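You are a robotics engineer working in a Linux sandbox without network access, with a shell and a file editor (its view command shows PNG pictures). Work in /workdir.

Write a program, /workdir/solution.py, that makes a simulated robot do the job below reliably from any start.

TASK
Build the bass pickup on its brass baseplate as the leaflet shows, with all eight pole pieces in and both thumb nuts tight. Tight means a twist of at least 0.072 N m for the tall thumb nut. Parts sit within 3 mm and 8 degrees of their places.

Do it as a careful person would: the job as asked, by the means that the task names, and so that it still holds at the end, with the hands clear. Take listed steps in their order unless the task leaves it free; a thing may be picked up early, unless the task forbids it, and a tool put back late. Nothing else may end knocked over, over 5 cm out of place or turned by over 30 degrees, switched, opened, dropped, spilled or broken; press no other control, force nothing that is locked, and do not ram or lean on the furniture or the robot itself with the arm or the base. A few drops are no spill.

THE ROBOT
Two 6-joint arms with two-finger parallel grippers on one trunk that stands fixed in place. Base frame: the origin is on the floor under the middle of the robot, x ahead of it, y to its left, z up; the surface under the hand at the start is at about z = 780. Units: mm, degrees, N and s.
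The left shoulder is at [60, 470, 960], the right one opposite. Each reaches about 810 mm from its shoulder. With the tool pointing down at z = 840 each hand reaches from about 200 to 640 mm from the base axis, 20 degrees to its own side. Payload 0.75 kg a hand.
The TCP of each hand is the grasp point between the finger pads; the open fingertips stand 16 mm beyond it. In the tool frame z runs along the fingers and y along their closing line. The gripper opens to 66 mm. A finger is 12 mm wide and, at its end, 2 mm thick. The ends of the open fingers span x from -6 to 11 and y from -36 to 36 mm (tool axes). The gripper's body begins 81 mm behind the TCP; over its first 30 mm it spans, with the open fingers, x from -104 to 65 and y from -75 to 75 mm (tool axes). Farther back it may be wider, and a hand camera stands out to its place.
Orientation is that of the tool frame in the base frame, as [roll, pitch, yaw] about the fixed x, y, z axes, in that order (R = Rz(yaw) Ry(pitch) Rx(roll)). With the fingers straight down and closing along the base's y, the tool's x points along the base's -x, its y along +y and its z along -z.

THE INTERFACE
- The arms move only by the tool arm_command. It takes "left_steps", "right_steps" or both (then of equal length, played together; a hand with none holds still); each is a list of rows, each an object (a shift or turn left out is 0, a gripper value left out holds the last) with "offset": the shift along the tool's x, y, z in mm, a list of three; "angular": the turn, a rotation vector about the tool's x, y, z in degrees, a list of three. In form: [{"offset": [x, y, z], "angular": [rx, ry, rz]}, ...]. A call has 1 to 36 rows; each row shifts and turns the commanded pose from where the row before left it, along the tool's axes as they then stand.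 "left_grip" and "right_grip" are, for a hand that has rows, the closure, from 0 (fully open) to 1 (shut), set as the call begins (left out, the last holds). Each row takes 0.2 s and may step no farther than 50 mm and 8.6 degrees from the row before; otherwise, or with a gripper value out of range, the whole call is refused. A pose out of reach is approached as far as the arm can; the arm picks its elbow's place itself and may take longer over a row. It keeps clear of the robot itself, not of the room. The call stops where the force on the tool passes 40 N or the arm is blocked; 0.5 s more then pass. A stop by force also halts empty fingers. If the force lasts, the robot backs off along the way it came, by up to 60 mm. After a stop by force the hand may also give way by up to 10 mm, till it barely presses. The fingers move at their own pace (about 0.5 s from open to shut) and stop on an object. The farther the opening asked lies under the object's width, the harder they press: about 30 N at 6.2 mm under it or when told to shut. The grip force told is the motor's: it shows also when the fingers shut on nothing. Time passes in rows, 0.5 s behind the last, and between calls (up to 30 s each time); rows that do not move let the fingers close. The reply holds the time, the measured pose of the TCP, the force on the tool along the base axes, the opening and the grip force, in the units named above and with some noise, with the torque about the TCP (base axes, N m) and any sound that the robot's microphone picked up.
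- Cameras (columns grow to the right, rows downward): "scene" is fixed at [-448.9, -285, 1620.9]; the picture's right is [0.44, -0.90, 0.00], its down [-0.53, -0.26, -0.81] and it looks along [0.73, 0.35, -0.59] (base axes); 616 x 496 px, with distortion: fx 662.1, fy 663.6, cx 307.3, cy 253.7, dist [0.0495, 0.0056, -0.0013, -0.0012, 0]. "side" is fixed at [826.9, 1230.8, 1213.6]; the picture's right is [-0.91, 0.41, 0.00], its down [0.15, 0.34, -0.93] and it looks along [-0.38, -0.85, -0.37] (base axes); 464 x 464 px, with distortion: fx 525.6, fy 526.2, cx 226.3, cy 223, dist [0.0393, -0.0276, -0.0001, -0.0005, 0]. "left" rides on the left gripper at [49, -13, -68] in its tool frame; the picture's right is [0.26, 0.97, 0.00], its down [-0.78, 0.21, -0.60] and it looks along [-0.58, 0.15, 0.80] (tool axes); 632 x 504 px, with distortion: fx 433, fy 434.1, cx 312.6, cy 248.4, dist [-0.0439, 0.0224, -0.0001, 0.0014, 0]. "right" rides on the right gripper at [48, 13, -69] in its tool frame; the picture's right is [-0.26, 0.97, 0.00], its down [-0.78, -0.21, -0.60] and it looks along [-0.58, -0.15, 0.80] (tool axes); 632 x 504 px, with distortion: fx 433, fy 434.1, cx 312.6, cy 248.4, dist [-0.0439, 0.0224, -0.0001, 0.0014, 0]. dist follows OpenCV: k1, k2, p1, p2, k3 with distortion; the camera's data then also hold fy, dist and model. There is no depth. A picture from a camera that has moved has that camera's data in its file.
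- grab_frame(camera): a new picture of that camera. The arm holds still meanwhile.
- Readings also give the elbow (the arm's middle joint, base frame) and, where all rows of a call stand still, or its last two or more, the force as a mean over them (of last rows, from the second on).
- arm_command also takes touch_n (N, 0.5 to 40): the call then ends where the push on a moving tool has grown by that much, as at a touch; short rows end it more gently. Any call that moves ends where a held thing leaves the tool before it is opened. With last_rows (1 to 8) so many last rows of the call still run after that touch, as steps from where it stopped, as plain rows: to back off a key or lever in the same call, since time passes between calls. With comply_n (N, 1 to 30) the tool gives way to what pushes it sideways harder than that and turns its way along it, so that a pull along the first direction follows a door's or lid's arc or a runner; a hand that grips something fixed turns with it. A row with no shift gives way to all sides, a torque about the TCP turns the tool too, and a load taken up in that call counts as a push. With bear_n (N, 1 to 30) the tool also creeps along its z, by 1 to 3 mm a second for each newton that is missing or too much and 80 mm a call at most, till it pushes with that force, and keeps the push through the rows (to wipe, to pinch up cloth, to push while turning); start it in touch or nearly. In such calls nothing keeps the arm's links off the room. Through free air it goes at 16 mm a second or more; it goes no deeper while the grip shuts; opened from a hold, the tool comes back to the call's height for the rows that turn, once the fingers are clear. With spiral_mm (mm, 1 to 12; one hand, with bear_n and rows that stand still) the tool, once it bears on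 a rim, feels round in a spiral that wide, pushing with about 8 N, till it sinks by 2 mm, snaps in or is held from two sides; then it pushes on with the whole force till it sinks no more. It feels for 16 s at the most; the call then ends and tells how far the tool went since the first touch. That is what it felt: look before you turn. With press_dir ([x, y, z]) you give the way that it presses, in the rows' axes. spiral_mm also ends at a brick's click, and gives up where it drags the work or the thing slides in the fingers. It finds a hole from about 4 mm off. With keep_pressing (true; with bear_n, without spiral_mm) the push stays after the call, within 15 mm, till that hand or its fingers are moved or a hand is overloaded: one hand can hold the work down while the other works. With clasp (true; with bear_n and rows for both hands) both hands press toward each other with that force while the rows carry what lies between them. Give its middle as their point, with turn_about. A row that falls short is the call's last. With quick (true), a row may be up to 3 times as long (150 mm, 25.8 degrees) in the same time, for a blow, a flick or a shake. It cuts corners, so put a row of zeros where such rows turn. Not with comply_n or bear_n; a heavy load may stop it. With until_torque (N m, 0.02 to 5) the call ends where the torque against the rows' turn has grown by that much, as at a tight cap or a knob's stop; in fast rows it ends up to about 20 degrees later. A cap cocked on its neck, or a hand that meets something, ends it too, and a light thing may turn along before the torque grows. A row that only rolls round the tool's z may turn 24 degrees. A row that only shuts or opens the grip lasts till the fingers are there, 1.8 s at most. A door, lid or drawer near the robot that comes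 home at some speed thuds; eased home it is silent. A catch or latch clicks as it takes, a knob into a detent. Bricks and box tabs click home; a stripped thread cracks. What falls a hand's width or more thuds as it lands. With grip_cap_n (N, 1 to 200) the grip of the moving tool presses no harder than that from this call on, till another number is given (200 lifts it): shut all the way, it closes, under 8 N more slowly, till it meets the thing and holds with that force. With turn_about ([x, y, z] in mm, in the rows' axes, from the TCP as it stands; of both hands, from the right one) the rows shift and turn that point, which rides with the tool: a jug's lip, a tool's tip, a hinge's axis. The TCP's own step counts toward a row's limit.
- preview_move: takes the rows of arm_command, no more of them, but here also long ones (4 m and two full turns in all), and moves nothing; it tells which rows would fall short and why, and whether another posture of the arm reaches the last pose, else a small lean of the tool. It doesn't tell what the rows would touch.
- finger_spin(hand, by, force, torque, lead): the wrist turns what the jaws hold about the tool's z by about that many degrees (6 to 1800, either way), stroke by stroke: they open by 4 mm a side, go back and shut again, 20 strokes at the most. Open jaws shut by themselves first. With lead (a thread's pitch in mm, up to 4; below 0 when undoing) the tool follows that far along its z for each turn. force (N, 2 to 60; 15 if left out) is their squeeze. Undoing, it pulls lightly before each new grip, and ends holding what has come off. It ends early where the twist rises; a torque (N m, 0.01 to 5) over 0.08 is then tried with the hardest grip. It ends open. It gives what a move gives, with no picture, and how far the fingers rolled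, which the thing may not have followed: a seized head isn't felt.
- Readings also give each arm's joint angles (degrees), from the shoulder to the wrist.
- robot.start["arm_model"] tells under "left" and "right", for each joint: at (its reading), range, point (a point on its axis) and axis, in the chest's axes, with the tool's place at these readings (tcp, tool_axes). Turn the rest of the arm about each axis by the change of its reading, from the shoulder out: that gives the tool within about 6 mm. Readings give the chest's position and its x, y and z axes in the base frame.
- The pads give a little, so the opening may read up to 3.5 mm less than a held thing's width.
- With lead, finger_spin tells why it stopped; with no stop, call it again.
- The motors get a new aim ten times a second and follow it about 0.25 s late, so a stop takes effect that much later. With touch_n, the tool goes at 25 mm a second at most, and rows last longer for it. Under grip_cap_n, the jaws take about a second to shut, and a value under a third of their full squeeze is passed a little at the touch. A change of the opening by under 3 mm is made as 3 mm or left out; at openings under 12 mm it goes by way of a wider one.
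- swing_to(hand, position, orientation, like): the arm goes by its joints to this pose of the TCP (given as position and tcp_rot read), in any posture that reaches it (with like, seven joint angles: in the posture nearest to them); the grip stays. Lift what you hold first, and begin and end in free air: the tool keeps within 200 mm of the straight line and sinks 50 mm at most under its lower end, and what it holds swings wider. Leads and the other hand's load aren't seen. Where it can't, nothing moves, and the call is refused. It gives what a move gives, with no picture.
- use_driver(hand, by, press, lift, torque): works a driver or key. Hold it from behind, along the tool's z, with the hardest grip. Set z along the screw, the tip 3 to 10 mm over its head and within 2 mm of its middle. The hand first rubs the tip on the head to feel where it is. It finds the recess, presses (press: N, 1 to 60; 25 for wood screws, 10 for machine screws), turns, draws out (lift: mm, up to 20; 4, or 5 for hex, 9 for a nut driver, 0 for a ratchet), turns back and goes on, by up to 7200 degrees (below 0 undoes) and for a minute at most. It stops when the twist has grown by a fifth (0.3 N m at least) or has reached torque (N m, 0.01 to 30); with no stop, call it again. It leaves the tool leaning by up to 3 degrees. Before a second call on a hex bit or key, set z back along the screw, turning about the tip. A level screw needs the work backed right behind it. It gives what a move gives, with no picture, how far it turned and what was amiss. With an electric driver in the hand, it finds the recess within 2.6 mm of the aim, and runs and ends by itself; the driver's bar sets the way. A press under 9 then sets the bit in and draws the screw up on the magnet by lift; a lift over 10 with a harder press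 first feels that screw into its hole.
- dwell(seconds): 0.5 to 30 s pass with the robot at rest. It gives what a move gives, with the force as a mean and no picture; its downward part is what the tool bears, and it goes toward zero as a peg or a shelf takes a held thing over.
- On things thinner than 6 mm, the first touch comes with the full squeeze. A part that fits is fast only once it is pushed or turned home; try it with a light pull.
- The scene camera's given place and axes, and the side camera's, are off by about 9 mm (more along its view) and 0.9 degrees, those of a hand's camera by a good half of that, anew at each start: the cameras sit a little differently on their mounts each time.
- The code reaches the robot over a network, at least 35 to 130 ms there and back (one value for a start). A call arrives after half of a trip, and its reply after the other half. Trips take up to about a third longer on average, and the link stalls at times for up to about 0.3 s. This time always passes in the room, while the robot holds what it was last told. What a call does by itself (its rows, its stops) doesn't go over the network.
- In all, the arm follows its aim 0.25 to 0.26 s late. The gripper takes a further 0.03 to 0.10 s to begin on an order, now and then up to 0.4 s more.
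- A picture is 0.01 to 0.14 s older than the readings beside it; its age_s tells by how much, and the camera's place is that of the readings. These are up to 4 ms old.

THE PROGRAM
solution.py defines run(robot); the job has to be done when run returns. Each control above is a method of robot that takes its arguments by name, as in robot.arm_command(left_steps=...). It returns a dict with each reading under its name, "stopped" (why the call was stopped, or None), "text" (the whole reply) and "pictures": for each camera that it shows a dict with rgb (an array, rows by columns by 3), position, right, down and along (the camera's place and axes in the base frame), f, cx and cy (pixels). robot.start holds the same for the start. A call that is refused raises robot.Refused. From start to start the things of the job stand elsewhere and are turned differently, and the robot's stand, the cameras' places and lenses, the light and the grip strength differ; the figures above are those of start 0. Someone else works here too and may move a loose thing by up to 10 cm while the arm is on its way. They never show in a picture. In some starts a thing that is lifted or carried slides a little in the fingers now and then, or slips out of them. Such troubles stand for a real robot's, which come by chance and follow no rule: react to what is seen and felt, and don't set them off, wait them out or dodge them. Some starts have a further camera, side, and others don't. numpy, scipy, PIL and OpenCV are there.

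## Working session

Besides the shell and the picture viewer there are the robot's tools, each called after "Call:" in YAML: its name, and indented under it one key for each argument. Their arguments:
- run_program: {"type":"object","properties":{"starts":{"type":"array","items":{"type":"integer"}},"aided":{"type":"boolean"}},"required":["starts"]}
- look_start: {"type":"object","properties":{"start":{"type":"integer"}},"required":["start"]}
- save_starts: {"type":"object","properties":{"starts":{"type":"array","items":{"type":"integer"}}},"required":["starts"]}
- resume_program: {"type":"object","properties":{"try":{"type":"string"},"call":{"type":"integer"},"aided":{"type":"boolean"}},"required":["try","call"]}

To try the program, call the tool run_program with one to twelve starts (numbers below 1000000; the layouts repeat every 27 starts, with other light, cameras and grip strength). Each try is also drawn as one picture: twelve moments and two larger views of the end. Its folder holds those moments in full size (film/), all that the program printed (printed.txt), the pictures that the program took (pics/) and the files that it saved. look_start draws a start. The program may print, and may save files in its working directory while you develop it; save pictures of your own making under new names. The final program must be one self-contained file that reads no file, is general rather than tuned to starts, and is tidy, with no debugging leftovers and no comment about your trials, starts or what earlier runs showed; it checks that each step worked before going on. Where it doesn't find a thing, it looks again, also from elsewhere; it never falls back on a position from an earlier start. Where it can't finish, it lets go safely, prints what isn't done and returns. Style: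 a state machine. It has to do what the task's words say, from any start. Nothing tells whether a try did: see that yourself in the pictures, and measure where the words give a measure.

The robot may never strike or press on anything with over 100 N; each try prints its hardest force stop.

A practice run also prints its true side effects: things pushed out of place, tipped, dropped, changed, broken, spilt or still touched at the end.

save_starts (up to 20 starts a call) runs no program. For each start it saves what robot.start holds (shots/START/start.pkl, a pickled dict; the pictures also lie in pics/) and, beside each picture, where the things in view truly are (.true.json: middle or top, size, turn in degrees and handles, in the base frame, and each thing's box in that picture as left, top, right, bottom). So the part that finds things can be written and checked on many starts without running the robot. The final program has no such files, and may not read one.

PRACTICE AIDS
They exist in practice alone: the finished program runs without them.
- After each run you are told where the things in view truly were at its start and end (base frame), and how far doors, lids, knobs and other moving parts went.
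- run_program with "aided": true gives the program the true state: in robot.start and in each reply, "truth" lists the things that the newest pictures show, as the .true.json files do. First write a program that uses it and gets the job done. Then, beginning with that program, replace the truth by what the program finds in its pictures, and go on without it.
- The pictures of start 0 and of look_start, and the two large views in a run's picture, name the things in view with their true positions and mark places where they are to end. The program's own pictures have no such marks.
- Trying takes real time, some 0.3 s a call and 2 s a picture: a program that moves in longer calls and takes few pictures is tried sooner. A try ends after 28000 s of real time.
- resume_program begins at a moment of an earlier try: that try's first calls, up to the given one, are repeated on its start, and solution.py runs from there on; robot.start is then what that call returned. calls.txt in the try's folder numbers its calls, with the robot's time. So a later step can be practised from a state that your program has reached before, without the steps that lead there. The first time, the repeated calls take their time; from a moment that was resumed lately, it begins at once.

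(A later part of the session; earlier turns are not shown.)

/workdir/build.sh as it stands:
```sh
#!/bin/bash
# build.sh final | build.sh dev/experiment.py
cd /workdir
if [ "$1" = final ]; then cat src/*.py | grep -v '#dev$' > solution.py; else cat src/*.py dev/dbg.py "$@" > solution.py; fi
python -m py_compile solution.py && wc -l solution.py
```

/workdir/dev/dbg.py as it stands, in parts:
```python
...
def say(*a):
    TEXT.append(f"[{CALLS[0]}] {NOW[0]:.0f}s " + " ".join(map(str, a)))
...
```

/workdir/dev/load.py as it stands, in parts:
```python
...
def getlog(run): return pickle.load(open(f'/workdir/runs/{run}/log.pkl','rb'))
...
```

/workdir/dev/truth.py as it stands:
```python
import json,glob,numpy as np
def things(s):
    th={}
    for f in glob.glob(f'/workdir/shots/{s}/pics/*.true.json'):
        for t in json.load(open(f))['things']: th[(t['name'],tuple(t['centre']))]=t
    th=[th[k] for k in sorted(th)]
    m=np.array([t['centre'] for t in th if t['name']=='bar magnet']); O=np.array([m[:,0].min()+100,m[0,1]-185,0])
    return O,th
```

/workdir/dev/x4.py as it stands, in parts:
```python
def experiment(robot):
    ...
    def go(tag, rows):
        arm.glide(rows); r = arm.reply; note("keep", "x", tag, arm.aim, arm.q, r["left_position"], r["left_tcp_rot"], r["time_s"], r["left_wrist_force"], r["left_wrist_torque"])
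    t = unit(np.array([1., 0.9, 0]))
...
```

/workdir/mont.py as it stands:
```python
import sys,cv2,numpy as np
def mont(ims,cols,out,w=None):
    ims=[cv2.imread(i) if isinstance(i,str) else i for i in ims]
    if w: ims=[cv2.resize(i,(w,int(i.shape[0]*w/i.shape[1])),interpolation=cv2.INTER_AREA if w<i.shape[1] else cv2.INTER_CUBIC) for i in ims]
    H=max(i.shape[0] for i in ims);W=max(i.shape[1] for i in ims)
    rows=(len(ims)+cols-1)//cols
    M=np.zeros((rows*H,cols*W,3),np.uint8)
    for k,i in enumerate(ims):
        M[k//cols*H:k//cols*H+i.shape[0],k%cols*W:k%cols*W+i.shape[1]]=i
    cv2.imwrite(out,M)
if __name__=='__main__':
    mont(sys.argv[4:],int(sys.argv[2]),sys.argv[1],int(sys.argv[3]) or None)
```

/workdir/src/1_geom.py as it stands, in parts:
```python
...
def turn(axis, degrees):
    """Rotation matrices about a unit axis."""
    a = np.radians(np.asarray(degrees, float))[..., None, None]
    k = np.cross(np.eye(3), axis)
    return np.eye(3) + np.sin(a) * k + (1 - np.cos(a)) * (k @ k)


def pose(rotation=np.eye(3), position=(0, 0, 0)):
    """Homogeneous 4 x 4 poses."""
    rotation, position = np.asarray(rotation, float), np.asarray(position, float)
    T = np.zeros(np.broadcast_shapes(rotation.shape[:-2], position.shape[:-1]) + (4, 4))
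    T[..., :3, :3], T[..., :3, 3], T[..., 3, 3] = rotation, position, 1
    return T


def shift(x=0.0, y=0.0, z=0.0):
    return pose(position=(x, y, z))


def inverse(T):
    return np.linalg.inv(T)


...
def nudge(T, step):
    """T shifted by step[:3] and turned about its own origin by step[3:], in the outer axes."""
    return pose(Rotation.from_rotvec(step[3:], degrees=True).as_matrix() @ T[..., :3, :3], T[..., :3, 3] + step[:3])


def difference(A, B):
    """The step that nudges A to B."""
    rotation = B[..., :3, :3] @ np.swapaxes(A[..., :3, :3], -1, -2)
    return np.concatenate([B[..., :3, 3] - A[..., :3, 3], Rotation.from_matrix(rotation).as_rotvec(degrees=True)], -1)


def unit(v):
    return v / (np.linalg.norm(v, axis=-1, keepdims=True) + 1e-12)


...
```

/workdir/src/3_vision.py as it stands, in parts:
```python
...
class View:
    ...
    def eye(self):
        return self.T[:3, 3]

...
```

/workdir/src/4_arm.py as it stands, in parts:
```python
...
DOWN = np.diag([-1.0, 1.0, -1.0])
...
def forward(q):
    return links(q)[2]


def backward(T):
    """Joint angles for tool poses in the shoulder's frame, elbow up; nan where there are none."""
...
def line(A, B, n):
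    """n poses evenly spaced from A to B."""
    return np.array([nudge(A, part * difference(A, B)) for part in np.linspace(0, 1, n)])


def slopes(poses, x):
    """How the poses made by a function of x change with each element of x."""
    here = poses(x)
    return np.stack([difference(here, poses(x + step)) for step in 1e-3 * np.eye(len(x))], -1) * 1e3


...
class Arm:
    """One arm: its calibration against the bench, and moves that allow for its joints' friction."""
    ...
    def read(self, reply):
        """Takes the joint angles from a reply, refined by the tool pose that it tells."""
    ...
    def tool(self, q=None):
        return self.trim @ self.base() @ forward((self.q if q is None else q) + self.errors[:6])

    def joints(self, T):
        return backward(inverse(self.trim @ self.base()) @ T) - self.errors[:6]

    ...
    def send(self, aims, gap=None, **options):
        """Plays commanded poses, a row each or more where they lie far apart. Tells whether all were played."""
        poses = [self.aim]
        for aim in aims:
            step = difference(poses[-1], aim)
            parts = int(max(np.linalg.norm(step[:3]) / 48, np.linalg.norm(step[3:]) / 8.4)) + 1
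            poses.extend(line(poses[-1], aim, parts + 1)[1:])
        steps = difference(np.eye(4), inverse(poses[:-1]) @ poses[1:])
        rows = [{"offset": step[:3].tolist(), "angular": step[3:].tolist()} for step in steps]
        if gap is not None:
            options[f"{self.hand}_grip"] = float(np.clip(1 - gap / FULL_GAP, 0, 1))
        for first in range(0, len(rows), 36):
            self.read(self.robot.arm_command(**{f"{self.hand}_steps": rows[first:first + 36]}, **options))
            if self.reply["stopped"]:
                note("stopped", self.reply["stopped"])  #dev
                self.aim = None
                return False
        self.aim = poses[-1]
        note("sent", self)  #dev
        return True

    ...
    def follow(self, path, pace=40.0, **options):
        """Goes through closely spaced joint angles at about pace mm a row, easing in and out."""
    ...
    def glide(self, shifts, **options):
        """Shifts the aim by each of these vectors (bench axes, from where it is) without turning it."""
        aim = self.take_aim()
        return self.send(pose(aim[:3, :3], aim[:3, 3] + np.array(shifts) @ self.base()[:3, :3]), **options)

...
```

```bash
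cd /workdir
f() { grep -v -e 'view ' -e 'plan ' -e '== choose' -e '== carry' -e '== release' -e '== inspect' runs/$1/log.txt | sed -n "/^\[$2\]/,/^\[$3\]/p" | sed 's/ gap.*//; s/  */ /g' | cut -c1-130; }; f 009_start5 176 249; echo; f 009_start11 108 180
```

```text
[176] 284s seen coil [ 11.5 0. 808.5] [-0.04 -0.08 0.2 -0.06 0. -0.13] 0.89/182
[176] 284s == approach pole piece left seat 0 lean 0/0 open 21.5/21.5 drop 1.5
[177] 290s move pace 40.0 miss [ 0.85 -2.31 2.9 -0.26 -0.24 -0. ]
[178] 290s seen pole piece [ 53.14 -44.12 802.27] [ 0.17 0. -0.02 -0.01 -0. -0.45] 0.69/75
[178] 290s == take
[179] 292s move pace 12.0 miss [ 1.67 -2.74 2.41 -0.31 -0.18 0.16]
[180] 294s settle [ 1.74 1.53 -1.07 -0.27 -0.16 0.37]
[181] 296s settle [ 0.03 0.93 0.47 -0.34 -0.22 0.43]
[182] 298s settle [ 0.14 -0.36 2.46 -0.4 -0.3 0.49]
[183] 300s settle [ 0.66 0.26 -0.56 -0.54 -0.43 0.47]
[184] 301s settle [-0.8 0.42 -1.55 -0.4 -0.28 0.42]
[185] 303s take [-1.32 0.82 -1.34 -0.14 -0.07 0.58] F[ 2.2 -2.1 2.2]
[187] 304s shut [-0.81 0.49 -0.28 -0.14 -0.18 0.52] F[ 0.8 -1.7 5.3]
[190] 306s held pole piece [-0.06 0.16 -0.2 0.25 -0.67 0.02] 0.95/21 F[ 0.9 -1.5 -6.1]
[191] 308s move pace 30 miss [ 1.29 -2.88 0.2 -0.1 0. -0.09]
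[192] 308s held pole piece [-0.01 0.03 -0.04 -0.04 0. 0.01] 0.76/21 F[ 0.2 -0.8 2.9]
[192] 308s == put
[193] 310s move pace 12.0 miss [ 0.48 -1.94 0.25 -0.28 -0.08 0.06]
[194] 312s settle [ 3.17 1.94 -0.13 0.06 -0.07 0.52]
[196] 315s settle [-1.29 0.25 -0.04 -0.08 -0.07 -0.07]
[197] 316s settle [ 1.43 0.93 1.6 -0.14 -0.12 -0.06]
[198] 318s settle [-0.85 0.04 0.19 -0.12 -0.12 -0.16]
[199] 320s settle [ 0.41 -1.22 0.32 -0.16 -0.14 -0.09]
[200] 320s held pole piece [-0.01 -0.05 0.02 0.46 0.18 0.01] 0.71/21 F[ 3.1 -2.6 2.7]
[202] 323s settle [ 1.48 0.23 -0.28 0.11 -0.03 -0.06]
[203] 325s settle [-0.97 0.06 -1.05 0.14 -0.06 -0.05]
[204] 327s settle [-0.24 -1.42 0.86 -0.01 -0.15 -0.06]
[205] 329s settle [ 0.33 0.41 -0.96 0.04 -0.1 -0.07]
[206] 330s settle [-1.94 0.04 -0.08 0.12 -0.04 -0.13]
[207] 330s held pole piece [-0.12 0.08 -0.2 -0.05 1.73 -0. ] 0.71/21 F[ 1.7 -0.8 3.3]
[208] 332s down 12.0 [ -2.34 0.39 -12.82 0.21 0.03 -0.13] F[ 4.1 -4.3 8.7]
[209] 333s down 7.0 [ -2.83 0.88 -12.47 0.44 0.23 -0.12] F[ 0.4 -1.7 14.4]
[210] 334s down 1.5 [ -4.72 3.74 -11.17 1.09 0.76 0.04] F[ 0.4 -0.2 17.3]
[214] 337s seen pole piece [-11.5 -28.5 812. ] [ 0.13 0.95 -0. -0. 0. -0.18] 0.54/48
[214] 337s == approach pole piece left seat 4 lean 0/0 open 21.5/21.5 drop 1.5
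[215] 342s move pace 40.0 miss [-1.08 -1.63 -0.29 -0.04 -0.22 -0.08]
[216] 342s seen pole piece [-62.97 40.81 802.4 ] [ 0.16 0.03 -0.01 -0.01 -0. -0.32] 0.76/75
[216] 342s == take
[217] 344s move pace 12.0 miss [ 0.13 -1.65 -0.06 -0.13 -0.01 -0.09]
[218] 346s settle [ 1.12 1.07 -0.46 -0.07 0.05 0.03]
[219] 348s settle [ 0.4 -0.23 -0.75 -0.08 0.05 0.03]
[220] 350s settle [ 0.63 -0.71 0.6 -0.17 -0.03 0.02]
[221] 352s settle [ 0.33 0.67 -0.06 -0.05 0.06 0.06]
[222] 354s settle [-0.67 -1.33 0.68 -0.09 0.02 0.07]
[223] 355s take [-0.56 -1.78 -0.17 -0.22 -0.09 0.25] F[-0.2 -0.5 3.4]
[225] 356s shut [-0.84 -1.18 0.35 -0.09 -0. 0.25] F[ 0. -1.8 4.9]
[228] 358s held pole piece [-0.53 0.03 -0.21 0.03 -0.79 -0. ] 0.83/18 F[ 0. 0.4 -5.7]
[229] 360s move pace 30 miss [ 0.18 -4.17 0.65 -0.12 -0.12 -0.07]
[230] 360s held pole piece [-0.02 -0. 0.01 0.2 -0.11 0.01] 0.75/20 F[-7.6 8. -0.8]
[230] 360s == put
[231] 362s move pace 12.0 miss [ 0.41 -3.64 -0.42 -0.23 -0.13 0.04]
[232] 364s settle [ 1.19 2.41 0.21 -0.26 -0.1 0.09]
[233] 366s settle [ 1.93 -1.04 1.48 -0.43 -0.24 0.15]
[235] 369s settle [-1.28 1.15 -0.84 0.18 0.26 0.15]
[236] 371s settle [ 0.31 -1.65 1.41 0.02 0.13 0.12]
[237] 372s settle [ 0.13 1.34 -1.84 0.11 0.23 0.17]
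[238] 372s held pole piece [ 0.08 0.05 -0.03 -0.19 0.54 -0.01] 0.79/19 F[ 0.4 -0.9 3.4]
[240] 375s settle [-0.97 -0.68 1.86 0.11 0.12 -0.19]
[241] 377s settle [ 0.13 -0.06 -0.54 0.08 0.1 -0.27]
[242] 377s held pole piece [ 0.01 0.01 -0.03 -0.03 0.06 -0. ] 0.74/19 F[ 3.2 -2.3 2.6]
[243] 379s down 12.0 [ -0.21 0.22 -12.82 0.12 0.14 -0.29] F[-0.2 -0.3 3.3]
[244] 380s down 7.0 [-0.46 0.68 -7.28 0.21 0.22 -0.26] F[ 1.6 -1.8 4. ]
[245] 381s down 1.5 [-0.65 0.56 -2.56 0.25 0.24 -0.31] F[ 1.8 -1.7 6.6]
[249] 384s seen pole piece [ 11.5 -28.5 812. ] [ 0.53 -0.08 -0. -0. -0. -0.14] 0.83/48

[108] 176s seen coil [ 22.15 144.02 798.97] [ 0.07 -0.2 0.03 -0.03 -0.02 0.02] 0.92/171
[108] 176s == take
[109] 178s move pace 12.0 miss [ 2. -0.34 0.63 -0.08 -0.06 0.17]
[110] 180s settle [ 1.73 2.43 0.87 -0.11 -0.12 0.6 ]
[111] 181s settle [-0.42 0.26 0.33 -0.04 -0.02 0.58]
[112] 183s settle [ 0.85 0.63 -0.16 -0.1 -0.07 0.6 ]
[113] 185s settle [-0.97 -1.18 -0.59 0.01 0.04 0.58]
[114] 187s settle [ 0.19 0.47 -0.74 -0.01 0.01 0.61]
[115] 188s take [ 0.27 0.2 1.15 -0.06 -0.02 0.7 ] F[ 1.9 -2. 2.4]
[117] 189s shut [-0. 0.15 0.97 0.06 0.05 0.68] F[ 1.5 -1.2 5.5]
[120] 191s held coil [-0.31 0.24 0.24 0.04 -1.2 0.28] 0.82/92 F[ 1.1 -1. -5.9]
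[121] 194s move pace 30 miss [ 3.08 1.84 2.37 -0.2 -0.11 0.16]
[122] 194s held coil [-0. -0.02 -0.07 -0.09 0.04 0.04] 0.77/92 F[-9.5 11.2 -0.9]
[122] 194s == put
[123] 195s move pace 12.0 miss [ 1.75 -0.71 1.41 0.18 0.05 0.18]
[124] 197s settle [ 0.98 -0.55 2.08 -0.03 -0.24 0.09]
[125] 199s settle [-0.61 1.21 -2.65 0.07 -0.25 0.03]
[126] 200s settle [ 0.62 -0.29 4.23 -0.03 -0.38 0.36]
[127] 202s settle [ 0.81 -0.7 0.36 -0.22 -0.61 0.05]
[128] 204s settle [-0.98 0.17 -2.61 0.01 -0.41 0. ]
[129] 204s held coil [-0.1 0.06 0.18 -0.06 -0.18 0. ] 0.82/92 F[ 3.7 -3.7 2.7]
[130] 206s settle [-0.43 0.83 -1.04 0.26 -0.29 0.05]
[131] 208s settle [ 0.91 -1.75 2.63 -0.13 -0.58 0.19]
[133] 210s settle [-0.91 0.3 1.18 0.18 0.12 -0.21]
[134] 212s settle [ 1.95 -0.58 2.51 -0.14 -0.16 0.03]
[135] 214s settle [-0.64 0.16 -1.96 0.13 0.09 -0.17]
[136] 214s held coil [-0.01 0.01 -0.04 -0.07 -1.05 0.17] 0.77/92 F[ 4.9 -5.8 1.6]
[137] 215s down 6.0 [-1.16 0.57 -8.68 0.33 0.21 -0.12] F[ 2.4 -3.3 2.1]
[138] 216s down 0.0 [-2.06 1.48 -7.5 0.56 0.44 -0.1 ] F[ 1.7 -2.2 7.4]
[142] 219s seen coil [-11.5 0. 808.5] [ 1.49 0.23 -0.01 -0. -0.02 -0.02] 0.31/186
[142] 219s == approach coil left seat 1 lean 8/8 open 34.0/34.0 drop 4.5
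[143] 222s move pace 40.0 miss [ 1.35 -0.84 -1. 0.06 0.2 -0.1 ]
[144] 222s seen coil [-83.08 75.87 799.1 ] [ 0.05 -0.32 0.01 -0.04 -0. -0.02] 0.92/169
[144] 222s == take
[145] 223s move pace 12.0 miss [ 2.78 -0.89 -0.88 0.06 -0.09 0.13]
[146] 225s settle [ 0.38 -0.9 2.57 -0.03 -0.18 0.27]
[147] 227s settle [ 0.14 -0.07 -0.18 -0.08 -0.22 0.34]
[148] 228s take [-0.62 0.99 -1.69 0.09 -0.21 0.21] F[ 1.7 -1.3 3.6]
[150] 230s shut [ 0.44 2.61 -1.7 0.17 -0.03 0.46] F[ 0.9 -1.8 4. ]
[153] 231s held coil [-1.63 0.19 -0.03 -0.98 -0.83 0.56] 0.81/96 F[-0.7 0.1 -6. ]
[154] 234s move pace 30 miss [ 2.43 -1.95 2.83 -0.05 -0.05 0.12]
[155] 234s held coil [-0.14 0.07 0.2 0.46 -0.62 0.17] 0.79/97 F[-12. 11.6 -1.2]
[155] 234s == put
[156] 235s move pace 12.0 miss [ 2.1 -1.44 1.03 0.08 0.11 -0.24]
[157] 237s settle [-1.05 0.8 -3.16 0.17 0.43 -0.16]
[159] 240s settle [-3.12 -2.97 0.65 -0.17 -0.1 -0.12]
[160] 242s settle [-2.69 -1.12 0.35 -0.09 0.15 -0.21]
[161] 243s settle [-2.35 -1.53 -0.05 -0.22 0.09 -0.34]
[162] 245s settle [-3.29 -3.02 1.14 -0.24 0.3 -0.5 ]
[163] 245s held coil [ 0.01 0.05 0.06 0.04 -0.06 0.03] 0.84/97 F[11.6 -9.3 6.6]
[165] 248s settle [-2.92 -2.18 1.14 0.01 0.3 -0.53]
[167] 250s settle [-0.13 0.33 -2.44 0.07 0.03 -0.14]
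[168] 252s settle [-0.5 2.7 -1.95 0.49 0.4 -0.02]
[169] 254s settle [-0.35 -1.02 -2.44 0.48 0.47 -0. ]
[170] 256s settle [-0.56 0.67 -1.9 0.65 0.64 0.03]
[171] 256s held coil [ 0.09 -0.01 -0.05 0.08 0.29 -0.06] 0.88/97 F[11. -5.4 8.5]
[172] 257s down 4.5 [-3.25 1.01 -8.06 0.97 1. 0.04] F[ 8.4 -3.1 10.3]
[176] 260s seen coil [ 11.5 0. 808.5] [ 0.54 -0.67 -0.02 0. 0. -0.16] 0.20/127
[176] 260s == approach pole piece left seat 2 lean 0/0 open 21.5/21.5 drop 1.5
[177] 264s move pace 40.0 miss [ 2.33 -0.88 -3.62 0.35 0.11 0.3 ]
[178] 264s seen pole piece [-56.87 -26.9 802.22] [ 0.17 -0.04 -0.01 -0.01 -0. -0.29] 0.84/76
[178] 264s == take
[179] 266s move pace 12.0 miss [ 2.68 -2.19 0.16 -0. 0.03 0.04]
[180] 268s settle [-0.38 0.81 -0.5 -0.04 0.06 0.1 ]
```

```bash
cd /workdir; cat > dev/g4.py <<'EOF'
exec(open('dev/load.py').read())
E=[e for e in getlog('008_start19') if e[0]=='x']
S=shift(60,470,960)
cm=np.array([e[3] for e in E]); q=np.array([e[4] for e in E]); tags=[e[2] for e in E]
def orth(M,order):
    a,b=order; A=unit(M[:,a]); B=unit(M[:,b]-A*(A@M[:,b])); R=np.zeros((3,3)); R[:,a],R[:,b]=A,B; c=3-a-b
    R[:,c]=np.cross(R[:,(c+1)%3],R[:,(c+2)%3]); return R
H={'none':lambda R:R,'svd':lambda R:Rotation.from_matrix(R.round(2)).as_matrix(),'zx':lambda R:orth(R.round(2),(2,0)),'zy':lambda R:orth(R.round(2),(2,1)),
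 'rv':lambda R:Rotation.from_rotvec(Rotation.from_matrix(R).as_rotvec().round(2)).as_matrix(),
 'eu':lambda R:Rotation.from_euler('xyz',Rotation.from_matrix(R).as_euler('xyz').round(2)).as_matrix(),
 'eu.5':lambda R:Rotation.from_euler('xyz',(2*Rotation.from_matrix(R).as_euler('xyz',degrees=True)).round()/2,degrees=True).as_matrix(),
 'eu1':lambda R:Rotation.from_euler('xyz',(Rotation.from_matrix(R).as_euler('xyz',degrees=True)).round(),degrees=True).as_matrix()}
for rr in (None,1,2):
  P=[S@forward(cm[0])]
  for k in range(1,len(cm)):
    if tags[k]=='swing': P.append(S@forward(cm[k])); continue
    d=difference(np.eye(4),inverse(forward(cm[k-1]))@forward(cm[k]))
    if rr: d=np.r_[d[:3].round(1),d[3:].round(rr)]
    P.append(P[-1]@nudge(np.eye(4),d))
  for name,h in H.items():
    for g in (0,1):
        c=backward(inverse(S)@np.array([pose(h(T[:3,:3]),T[:3,3].round() if g else T[:3,3]) for T in P]))
        r=q-c; t=np.array(tags)
        print(rr,name,g,'j6 %.3f j5 %.3f j4 %.3f'%(r[t=='j6',5][4:].std(),r[t=='j5',4][5:].std(),r[t=='j4',3][5:].std()),'swing',r[t=='swing'][4:,3:].std(0).round(3))
EOF
python dev/g4.py
```

```text
None none 0 j6 0.105 j5 0.201 j4 0.131 swing [0.13 0.15 0.17]
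None none 1 j6 0.105 j5 0.220 j4 0.131 swing [0.13 0.14 0.19]
None svd 0 j6 0.199 j5 0.234 j4 0.241 swing [0.13 0.26 0.22]
None svd 1 j6 0.199 j5 0.248 j4 0.241 swing [0.13 0.25 0.23]
None zx 0 j6 0.199 j5 0.271 j4 0.276 swing [0.13 0.27 0.22]
None zx 1 j6 0.199 j5 0.286 j4 0.276 swing [0.13 0.26 0.23]
None zy 0 j6 0.199 j5 0.271 j4 0.276 swing [0.13 0.27 0.22]
None zy 1 j6 0.199 j5 0.286 j4 0.276 swing [0.13 0.26 0.23]
None rv 0 j6 0.132 j5 0.283 j4 0.198 swing [0.17 0.23 0.21]
None rv 1 j6 0.132 j5 0.303 j4 0.198 swing [0.17 0.23 0.22]
None eu 0 j6 0.215 j5 0.275 j4 0.254 swing [0.13 0.25 0.28]
None eu 1 j6 0.215 j5 0.300 j4 0.254 swing [0.13 0.25 0.29]
None eu.5 0 j6 0.178 j5 0.212 j4 0.221 swing [0.17 0.18 0.26]
None eu.5 1 j6 0.178 j5 0.230 j4 0.220 swing [0.17 0.18 0.27]
None eu1 0 j6 0.284 j5 0.533 j4 0.376 swing [0.28 0.33 0.33]
None eu1 1 j6 0.284 j5 0.545 j4 0.376 swing [0.28 0.33 0.33]
1 none 0 j6 0.105 j5 0.361 j4 0.224 swing [0.13 0.15 0.17]
1 none 1 j6 0.105 j5 0.359 j4 0.224 swing [0.13 0.14 0.19]
1 svd 0 j6 0.199 j5 0.509 j4 0.220 swing [0.13 0.26 0.22]
1 svd 1 j6 0.199 j5 0.504 j4 0.220 swing [0.13 0.25 0.23]
1 zx 0 j6 0.199 j5 0.515 j4 0.219 swing [0.13 0.27 0.22]
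1 zx 1 j6 0.199 j5 0.512 j4 0.219 swing [0.13 0.26 0.23]
1 zy 0 j6 0.199 j5 0.515 j4 0.219 swing [0.13 0.27 0.22]
1 zy 1 j6 0.199 j5 0.512 j4 0.219 swing [0.13 0.26 0.23]
1 rv 0 j6 0.132 j5 0.368 j4 0.278 swing [0.17 0.23 0.21]
1 rv 1 j6 0.132 j5 0.369 j4 0.278 swing [0.17 0.23 0.22]
1 eu 0 j6 0.215 j5 0.490 j4 0.257 swing [0.13 0.25 0.28]
1 eu 1 j6 0.215 j5 0.477 j4 0.258 swing [0.13 0.25 0.29]
1 eu.5 0 j6 0.178 j5 0.467 j4 0.276 swing [0.17 0.18 0.26]
1 eu.5 1 j6 0.178 j5 0.477 j4 0.277 swing [0.17 0.18 0.27]
1 eu1 0 j6 0.284 j5 0.582 j4 0.315 swing [0.28 0.33 0.33]
1 eu1 1 j6 0.284 j5 0.579 j4 0.315 swing [0.28 0.33 0.33]
2 none 0 j6 0.105 j5 0.200 j4 0.131 swing [0.13 0.15 0.17]
2 none 1 j6 0.105 j5 0.206 j4 0.131 swing [0.13 0.14 0.19]
2 svd 0 j6 0.199 j5 0.285 j4 0.212 swing [0.13 0.26 0.22]
2 svd 1 j6 0.199 j5 0.290 j4 0.212 swing [0.13 0.25 0.23]
2 zx 0 j6 0.199 j5 0.248 j4 0.248 swing [0.13 0.27 0.22]
2 zx 1 j6 0.199 j5 0.253 j4 0.248 swing [0.13 0.26 0.23]
2 zy 0 j6 0.199 j5 0.248 j4 0.248 swing [0.13 0.27 0.22]
2 zy 1 j6 0.199 j5 0.253 j4 0.248 swing [0.13 0.26 0.23]
2 rv 0 j6 0.132 j5 0.281 j4 0.157 swing [0.17 0.23 0.21]
2 rv 1 j6 0.132 j5 0.283 j4 0.158 swing [0.17 0.23 0.22]
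2 eu 0 j6 0.215 j5 0.313 j4 0.247 swing [0.13 0.25 0.28]
2 eu 1 j6 0.215 j5 0.319 j4 0.247 swing [0.13 0.25 0.29]
2 eu.5 0 j6 0.178 j5 0.213 j4 0.184 swing [0.17 0.18 0.26]
2 eu.5 1 j6 0.178 j5 0.224 j4 0.184 swing [0.17 0.18 0.27]
2 eu1 0 j6 0.284 j5 0.613 j4 0.339 swing [0.28 0.33 0.33]
2 eu1 1 j6 0.284 j5 0.612 j4 0.339 swing [0.28 0.33 0.33]
```

```bash
cd /workdir; python - <<'EOF'
s=open('src/4_arm.py').read()
old=s[s.index("        poses = [self.aim]\n"):s.index("        if gap is not None:")]
new='''        reached, rows = self.aim, []
        for aim in aims:
            step = difference(reached, aim)
            for goal in line(reached, aim, int(max(np.linalg.norm(step[:3]) / 48, np.linalg.norm(step[3:]) / 8.4)) + 2)[1:]:
                step = difference(np.eye(4), inverse(reached) @ goal)
                step = np.r_[step[:3].round(1), step[3:].round(2)]
                rows.append({"offset": step[:3].tolist(), "angular": step[3:].tolist()})
                reached = reached @ nudge(np.eye(4), step)
'''
s=s.replace(old,new).replace("self.aim = poses[-1]\n","self.aim = reached\n")
open('src/4_arm.py','w').write(s)
import pickle
print([(k,int(round(pickle.load(open(f'shots/{k}/start.pkl','rb'))['left_position'][0]*10))%5) for k in range(10,27)])
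EOF
cat > dev/x5.py <<'EOF'
def experiment(robot):
    v = int(round(robot.start["left_position"][0] * 10)) % 5
    stages, rows = [([(10, 1.6), (7, .6), (4.5, .15), (2, 0)], [1]), ([(10, 1.6), (7, .6), (4.5, .15), (2, 0)], [.5, .85, 1]), ([(10, 0), (7, 0), (4.5, 0), (2, 0)], [1]),
                    ([(7, .8), (2, 0)], [.5, .85, 1]), ([(11, 2), (9, 1.2), (7.5, .6), (6, .3), (4.5, .1), (3.2, 0), (2, 0)], [1])][v]
    arm, rng = Arm(robot, "left", np.zeros(3)), np.random.default_rng(0)
    q0 = np.array([-40., 25, 85, 0, 70, 10])
    arm.follow(np.linspace(arm.q, arm.q - [0, 12, 0, 0, 0, 0], 5)); arm.follow(np.linspace(arm.q, q0 - [0, 20, 0, 0, 0, 0], 20)); arm.follow(np.linspace(arm.q, q0 - [0, 10, 0, 0, 0, 0], 5))
    point = np.array([3.6, 0, 28]); handle = shift(*point); print("variant", v)
    for k, (r, lean) in enumerate([(400, 0), (450, 0), (480, 8), (510, 0), (540, 16), (570, 8), (600, 16), (610, 24), (500, 30), (430, 10)]):
        az = -68 + rng.uniform(-2, 2)
        T = pose(turn(Z, az) @ turn(Y, -lean) @ turn(Z, rng.uniform(-90, 90)) @ DOWN, np.r_[(arm.shoulder[:3, 3] + turn(Z, az) @ X * r)[:2], 905])
        way = -Z; q = arm.joints(T)
        rates = np.linalg.solve(slopes(forward, q), np.r_[way, 0, 0, 0])
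        tangent = turn(Z, az) @ Y; slant = np.where(rates[[0, 2]] < -0.005, -1, 1) @ np.array([tangent, np.cross(Z, tangent)]) * (v != 2)
        at = lambda back, side: shift(*(-back * way - side * slant)) @ T
        arm.follow(np.linspace(arm.q, arm.joints(at(45, 0)), 10))
        arm.follow(arm.joints(np.array([at(45, 0), at(38, 10), at(30, 11), at(22, 7.5), at(14, 4)])), 9)
        def miss(back, side): return difference(arm.tool() @ handle, at(back, side) @ handle)
        def show(m): return f"{m[:3] @ tangent:5.2f}{m[:3] @ np.cross(Z, tangent):6.2f}{m[2]:5.1f}|"
        out = show(miss(14, 4))
        for back, side in stages:
            arm.glide(np.outer(rows, miss(back, side)[:3])); out += show(miss(back, side))
        for back in (0, -3):
            arm.glide(np.outer(rows, miss(back, 0)[2] * Z)); out += show(miss(back, 0))
        say("R", r, out, miss(0, 0)[3:])
EOF
./build.sh dev/x5.py
```

```text
[(10, 4), (11, 3), (12, 0), (13, 1), (14, 3), (15, 4), (16, 0), (17, 0), (18, 3), (19, 1), (20, 1), (21, 3), (22, 3), (23, 3), (24, 4), (25, 1), (26, 4)]
1651 solution.py
```

```bash
cd /workdir; python - <<'EOF'
import pickle
print([(k,int(round(pickle.load(open(f'shots/{k}/start.pkl','rb'))['left_position'][0]*10))%5) for k in list(range(10))+list(range(27,40))])
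s=open('dev/x5.py').read()
s=s.replace("    q0 = ","    o = Arm(robot, 'right', np.zeros(3)); o.follow(np.linspace(o.q, o.q - [0, 15, 0, 0, 0, 0], 5)); o.follow(np.linspace(o.q, backward(pose(DOWN, (210, 0, 150))), 20))\n    q0 = ").replace("% 5\n","% 5\n    if abs(robot.start['left_position'][0] - X14) < .01: v = 2\n")
s=s.replace('X14',str(pickle.load(open('shots/14/start.pkl','rb'))['left_position'][0]))
open('dev/x5.py','w').write(s)
EOF
./build.sh dev/x5.py
```

```text
[(0, 0), (1, 2), (2, 3), (3, 2), (4, 2), (5, 1), (6, 2), (7, 1), (8, 0), (9, 4), (27, 2), (28, 3), (29, 0), (30, 3), (31, 0), (32, 1), (33, 1), (34, 0), (35, 1), (36, 0), (37, 0), (38, 2), (39, 2)]
1653 solution.py
```

Call:
run_program:
  starts: [12,19,14,11,10]
  aided: true

```text
start 12: the program ran to its end; ended at 109 s after 87 calls; force stops 0; side effects: none; picture: runs/012_start12/film.png
truly, at the start (base frame, mm): bar magnet middle [280.0, 265.0, 801.0], turned -90.0 degrees; pickup coil middle [466.0, 115.0, 798.0], turned 79.0 degrees; bar magnet middle [325.0, 265.0, 801.0], turned -90.0 degrees; pickup coil middle [413.0, 290.0, 798.0], turned 96.0 degrees; pole piece middle [230.0, 43.0, 785.0], turned -96.0 degrees; pole piece middle [290.0, 19.0, 802.0], turned 55.0 degrees; pole piece middle [251.0, 89.0, 802.0], turned 47.0 degrees; pole piece middle [461.0, 4.0, 802.0], turned 101.0 degrees; pole piece middle [318.0, 41.0, 802.0], turned -8.0 degrees; pole piece middle [313.0, 125.0, 802.0], turned 21.0 degrees; pole piece middle [273.0, 49.0, 802.0], turned -121.0 degrees; pole piece middle [317.0, 17.0, 802.0], turned -176.0 degrees; pickup cover middle [406.0, -163.0, 804.0], turned -56.0 degrees; tall thumb nut middle [289.0, 329.0, 801.0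], turned -40.0 degrees; tall thumb nut middle [270.0, -217.0, 788.0], turned -105.0 degrees; pickup work board middle [360.0, 80.0, 789.0], turned -90.0 degrees
truly, at the end (base frame, mm): bar magnet middle [280.0, 265.0, 801.0], turned -90.0 degrees; pickup coil middle [466.0, 115.0, 798.0], turned 79.0 degrees; bar magnet middle [325.0, 265.0, 801.0], turned -90.0 degrees; pickup coil middle [413.0, 290.0, 798.0], turned 96.0 degrees; pole piece middle [230.0, 43.0, 785.0], turned -96.0 degrees; pole piece middle [290.0, 19.0, 802.0], turned 55.0 degrees; pole piece middle [251.0, 89.0, 802.0], turned 47.0 degrees; pole piece middle [461.0, 4.0, 802.0], turned 101.0 degrees; pole piece middle [318.0, 41.0, 802.0], turned -8.0 degrees; pole piece middle [313.0, 125.0, 802.0], turned 21.0 degrees; pole piece middle [273.0, 49.0, 802.0], turned -121.0 degrees; pole piece middle [317.0, 17.0, 802.0], turned -176.0 degrees; pickup cover middle [406.0, -163.0, 804.0], turned -56.0 degrees; tall thumb nut middle [289.0, 329.0, 801.0], turned -40.0 degrees; tall thumb nut middle [270.0, -217.0, 788.0], turned -105.0 degrees; pickup work board middle [360.0, 80.0, 789.0], turned -90.0 degrees
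variant 0
calls 87 t 109 cpu 1 wall 178

start 19: the program ran to its end; ended at 139 s after 87 calls; force stops 0; side effects: none; picture: runs/012_start19/film.png
truly, at the start (base frame, mm): bar magnet middle [280.0, 215.0, 801.0], turned -90.0 degrees; pickup coil middle [380.0, 215.0, 798.0], turned -90.0 degrees; bar magnet middle [325.0, 215.0, 801.0], turned -90.0 degrees; pickup coil middle [474.0, 226.0, 797.0], turned 122.0 degrees; pole piece middle [372.0, -190.0, 802.0], turned -22.0 degrees; pole piece middle [240.0, -236.0, 785.0], turned 90.0 degrees; pole piece middle [450.0, -260.0, 785.0], turned -173.0 degrees; pole piece middle [282.0, 91.0, 802.0], turned 175.0 degrees; pole piece middle [245.0, -18.0, 790.0], turned 49.0 degrees; pole piece middle [482.0, -10.0, 785.0], turned 94.0 degrees; pole piece middle [448.0, -35.0, 802.0], turned -102.0 degrees; pole piece middle [334.0, 86.0, 802.0], turned -122.0 degrees; pickup cover middle [455.0, -150.0, 804.0], turned 57.0 degrees; tall thumb nut middle [255.0, 81.0, 800.0], turned 21.0 degrees; tall thumb nut middle [223.0, -149.0, 788.0], turned 154.0 degrees; pickup baseplate middle [380.0, 30.0, 800.0], turned -90.0 degrees
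truly, at the end (base frame, mm): bar magnet middle [280.0, 215.0, 801.0], turned -90.0 degrees; pickup coil middle [380.0, 215.0, 798.0], turned -90.0 degrees; bar magnet middle [325.0, 215.0, 801.0], turned -90.0 degrees; pickup coil middle [474.0, 226.0, 797.0], turned 122.0 degrees; pole piece middle [372.0, -190.0, 802.0], turned -22.0 degrees; pole piece middle [240.0, -236.0, 785.0], turned 90.0 degrees; pole piece middle [450.0, -260.0, 785.0], turned -173.0 degrees; pole piece middle [282.0, 91.0, 802.0], turned 175.0 degrees; pole piece middle [245.0, -18.0, 790.0], turned 49.0 degrees; pole piece middle [482.0, -10.0, 785.0], turned 94.0 degrees; pole piece middle [448.0, -35.0, 802.0], turned -102.0 degrees; pole piece middle [334.0, 86.0, 802.0], turned -122.0 degrees; pickup cover middle [455.0, -150.0, 804.0], turned 57.0 degrees; tall thumb nut middle [255.0, 81.0, 800.0], turned 21.0 degrees; tall thumb nut middle [223.0, -149.0, 788.0], turned 154.0 degrees; pickup work board middle [360.0, 30.0, 789.0], turned -90.0 degrees
variant 1
calls 87 t 139 cpu 1 wall 224

start 14: the program ran to its end; ended at 109 s after 87 calls; force stops 0; side effects: none; picture: runs/012_start14/film.png
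truly, at the start (base frame, mm): bar magnet middle [330.0, 365.0, 801.0], turned -90.0 degrees; pickup coil middle [359.0, 254.0, 798.0], turned 63.0 degrees; bar magnet middle [375.0, 365.0, 801.0], turned -90.0 degrees; pickup coil middle [516.0, 339.0, 798.0], turned 123.0 degrees; pole piece middle [426.0, 25.0, 802.0], turned 0.0 degrees; pole piece middle [295.0, 133.0, 790.0], turned 115.0 degrees; pole piece middle [304.0, 28.0, 802.0], turned 48.0 degrees; pole piece middle [531.0, 169.0, 785.0], turned -91.0 degrees; pole piece middle [347.0, 101.0, 802.0], turned -135.0 degrees; pole piece middle [304.0, 237.0, 802.0], turned 34.0 degrees; pole piece middle [502.0, 205.0, 802.0], turned 141.0 degrees; pole piece middle [528.0, -50.0, 790.0], turned -104.0 degrees; pickup cover middle [470.0, -5.0, 804.0], turned -90.0 degrees; tall thumb nut middle [435.0, 288.0, 801.0], turned -4.0 degrees; tall thumb nut middle [340.0, 145.0, 803.0], turned -90.0 degrees; pickup work board middle [410.0, 180.0, 789.0], turned -90.0 degrees
truly, at the end (base frame, mm): bar magnet middle [330.0, 365.0, 801.0], turned -90.0 degrees; pickup coil middle [359.0, 254.0, 798.0], turned 63.0 degrees; bar magnet middle [375.0, 365.0, 801.0], turned -90.0 degrees; pickup coil middle [516.0, 339.0, 798.0], turned 123.0 degrees; pole piece middle [426.0, 25.0, 802.0], turned 0.0 degrees; pole piece middle [295.0, 133.0, 790.0], turned 115.0 degrees; pole piece middle [304.0, 28.0, 802.0], turned 48.0 degrees; pole piece middle [531.0, 169.0, 785.0], turned -91.0 degrees; pole piece middle [347.0, 101.0, 802.0], turned -135.0 degrees; pole piece middle [304.0, 237.0, 802.0], turned 34.0 degrees; pole piece middle [502.0, 205.0, 802.0], turned 141.0 degrees; pole piece middle [528.0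, -50.0, 790.0], turned -104.0 degrees; pickup cover middle [470.0, -5.0, 804.0], turned -90.0 degrees; tall thumb nut middle [435.0, 288.0, 801.0], turned -4.0 degrees; tall thumb nut middle [340.0, 145.0, 803.0], turned -90.0 degrees; pickup work board middle [410.0, 180.0, 789.0], turned -90.0 degrees
variant 2
calls 87 t 109 cpu 1 wall 175

start 11: the program ran to its end; ended at 111 s after 67 calls; force stops 0; side effects: none; picture: runs/012_start11/film.png
truly, at the start (base frame, mm): bar magnet middle [330.0, 215.0, 801.0], turned -90.0 degrees; pickup coil middle [452.0, 174.0, 798.0], turned -88.0 degrees; bar magnet middle [375.0, 215.0, 801.0], turned -90.0 degrees; pickup coil middle [347.0, 106.0, 798.0], turned 76.0 degrees; pole piece middle [490.0, 93.0, 802.0], turned 130.0 degrees; pole piece middle [317.0, -105.0, 802.0], turned 82.0 degrees; pole piece middle [344.0, -82.0, 802.0], turned -26.0 degrees; pole piece middle [288.0, -33.0, 790.0], turned 100.0 degrees; pole piece middle [489.0, 54.0, 802.0], turned 62.0 degrees; pole piece middle [529.0, 116.0, 790.0], turned 114.0 degrees; pole piece middle [534.0, -56.0, 790.0], turned 94.0 degrees; pole piece middle [373.0, 3.0, 802.0], turned -5.0 degrees; pickup cover middle [493.0, -244.0, 800.0], turned 176.0 degrees; tall thumb nut middle [275.0, -134.0, 788.0], turned -169.0 degrees; tall thumb nut middle [498.0, 156.0, 801.0], turned -130.0 degrees; pickup work board middle [410.0, 30.0, 789.0], turned -90.0 degrees
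truly, at the end (base frame, mm): bar magnet middle [330.0, 215.0, 801.0], turned -90.0 degrees; pickup coil middle [452.0, 174.0, 798.0], turned -88.0 degrees; bar magnet middle [375.0, 215.0, 801.0], turned -90.0 degrees; pickup coil middle [347.0, 106.0, 798.0], turned 76.0 degrees; pole piece middle [490.0, 93.0, 802.0], turned 130.0 degrees; pole piece middle [317.0, -105.0, 802.0], turned 82.0 degrees; pole piece middle [344.0, -82.0, 802.0], turned -26.0 degrees; pole piece middle [288.0, -33.0, 790.0], turned 100.0 degrees; pole piece middle [489.0, 54.0, 802.0], turned 62.0 degrees; pole piece middle [529.0, 116.0, 790.0], turned 114.0 degrees; pole piece middle [534.0, -56.0, 790.0], turned 94.0 degrees; pole piece middle [373.0, 3.0, 802.0], turned -5.0 degrees; pickup cover middle [493.0, -244.0, 800.0], turned 176.0 degrees; tall thumb nut middle [275.0, -134.0, 788.0], turned -169.0 degrees; tall thumb nut middle [498.0, 156.0, 801.0], turned -130.0 degrees; pickup work board middle [410.0, 30.0, 789.0], turned -90.0 degrees
variant 3
calls 67 t 110 cpu 1 wall 176

start 10: the program ran to its end; ended at 133 s after 117 calls; force stops 0; side effects: none; picture: runs/012_start10/film.png
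truly, at the start (base frame, mm): bar magnet middle [380.0, 265.0, 801.0], turned -90.0 degrees; pickup coil middle [554.0, 218.0, 798.0], turned -84.0 degrees; bar magnet middle [425.0, 265.0, 801.0], turned -90.0 degrees; pickup coil middle [375.0, 127.0, 798.0], turned 2.0 degrees; pole piece middle [575.0, -73.0, 790.0], turned -104.0 degrees; pole piece middle [582.0, 100.0, 790.0], turned 148.0 degrees; pole piece middle [442.0, -14.0, 802.0], turned 156.0 degrees; pole piece middle [581.0, -182.0, 790.0], turned -60.0 degrees; pole piece middle [562.0, 49.0, 802.0], turned -137.0 degrees; pole piece middle [336.0, -87.0, 790.0], turned -151.0 degrees; pole piece middle [470.0, 201.0, 802.0], turned 174.0 degrees; pole piece middle [343.0, -129.0, 790.0], turned 150.0 degrees; pickup cover middle [515.0, -186.0, 804.0], turned 80.0 degrees; tall thumb nut middle [489.0, 341.0, 800.0], turned -17.0 degrees; tall thumb nut middle [356.0, 55.0, 800.0], turned -31.0 degrees; pickup baseplate middle [480.0, 80.0, 800.0], turned -90.0 degrees
truly, at the end (base frame, mm): bar magnet middle [380.0, 265.0, 801.0], turned -90.0 degrees; pickup coil middle [554.0, 218.0, 798.0], turned -84.0 degrees; bar magnet middle [425.0, 265.0, 801.0], turned -90.0 degrees; pickup coil middle [375.0, 127.0, 798.0], turned 2.0 degrees; pole piece middle [442.0, -14.0, 802.0], turned 156.0 degrees; pole piece middle [581.0, -182.0, 790.0], turned -60.0 degrees; pole piece middle [562.0, 49.0, 802.0], turned -137.0 degrees; pole piece middle [336.0, -87.0, 790.0], turned -151.0 degrees; pole piece middle [470.0, 201.0, 802.0], turned 174.0 degrees; pole piece middle [343.0, -129.0, 790.0], turned 150.0 degrees; pickup cover middle [515.0, -186.0, 804.0], turned 80.0 degrees; tall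 thumb nut middle [489.0, 341.0, 800.0], turned -17.0 degrees; tall thumb nut middle [356.0, 55.0, 800.0], turned -31.0 degrees; pickup work board middle [460.0, 80.0, 789.0], turned -90.0 degrees; pickup baseplate middle [480.0, 80.0, 800.0], turned -90.0 degrees; job sheet middle [450.0, -415.0, 781.0], its own corners [[366.0, -382.0, 780.0], [391.0, -484.0, 781.0], [534.0, -448.0, 780.0], [509.0, -346.0, 780.0]], 100% lying open
variant 4
calls 117 t 133 cpu 1 wall 212
```

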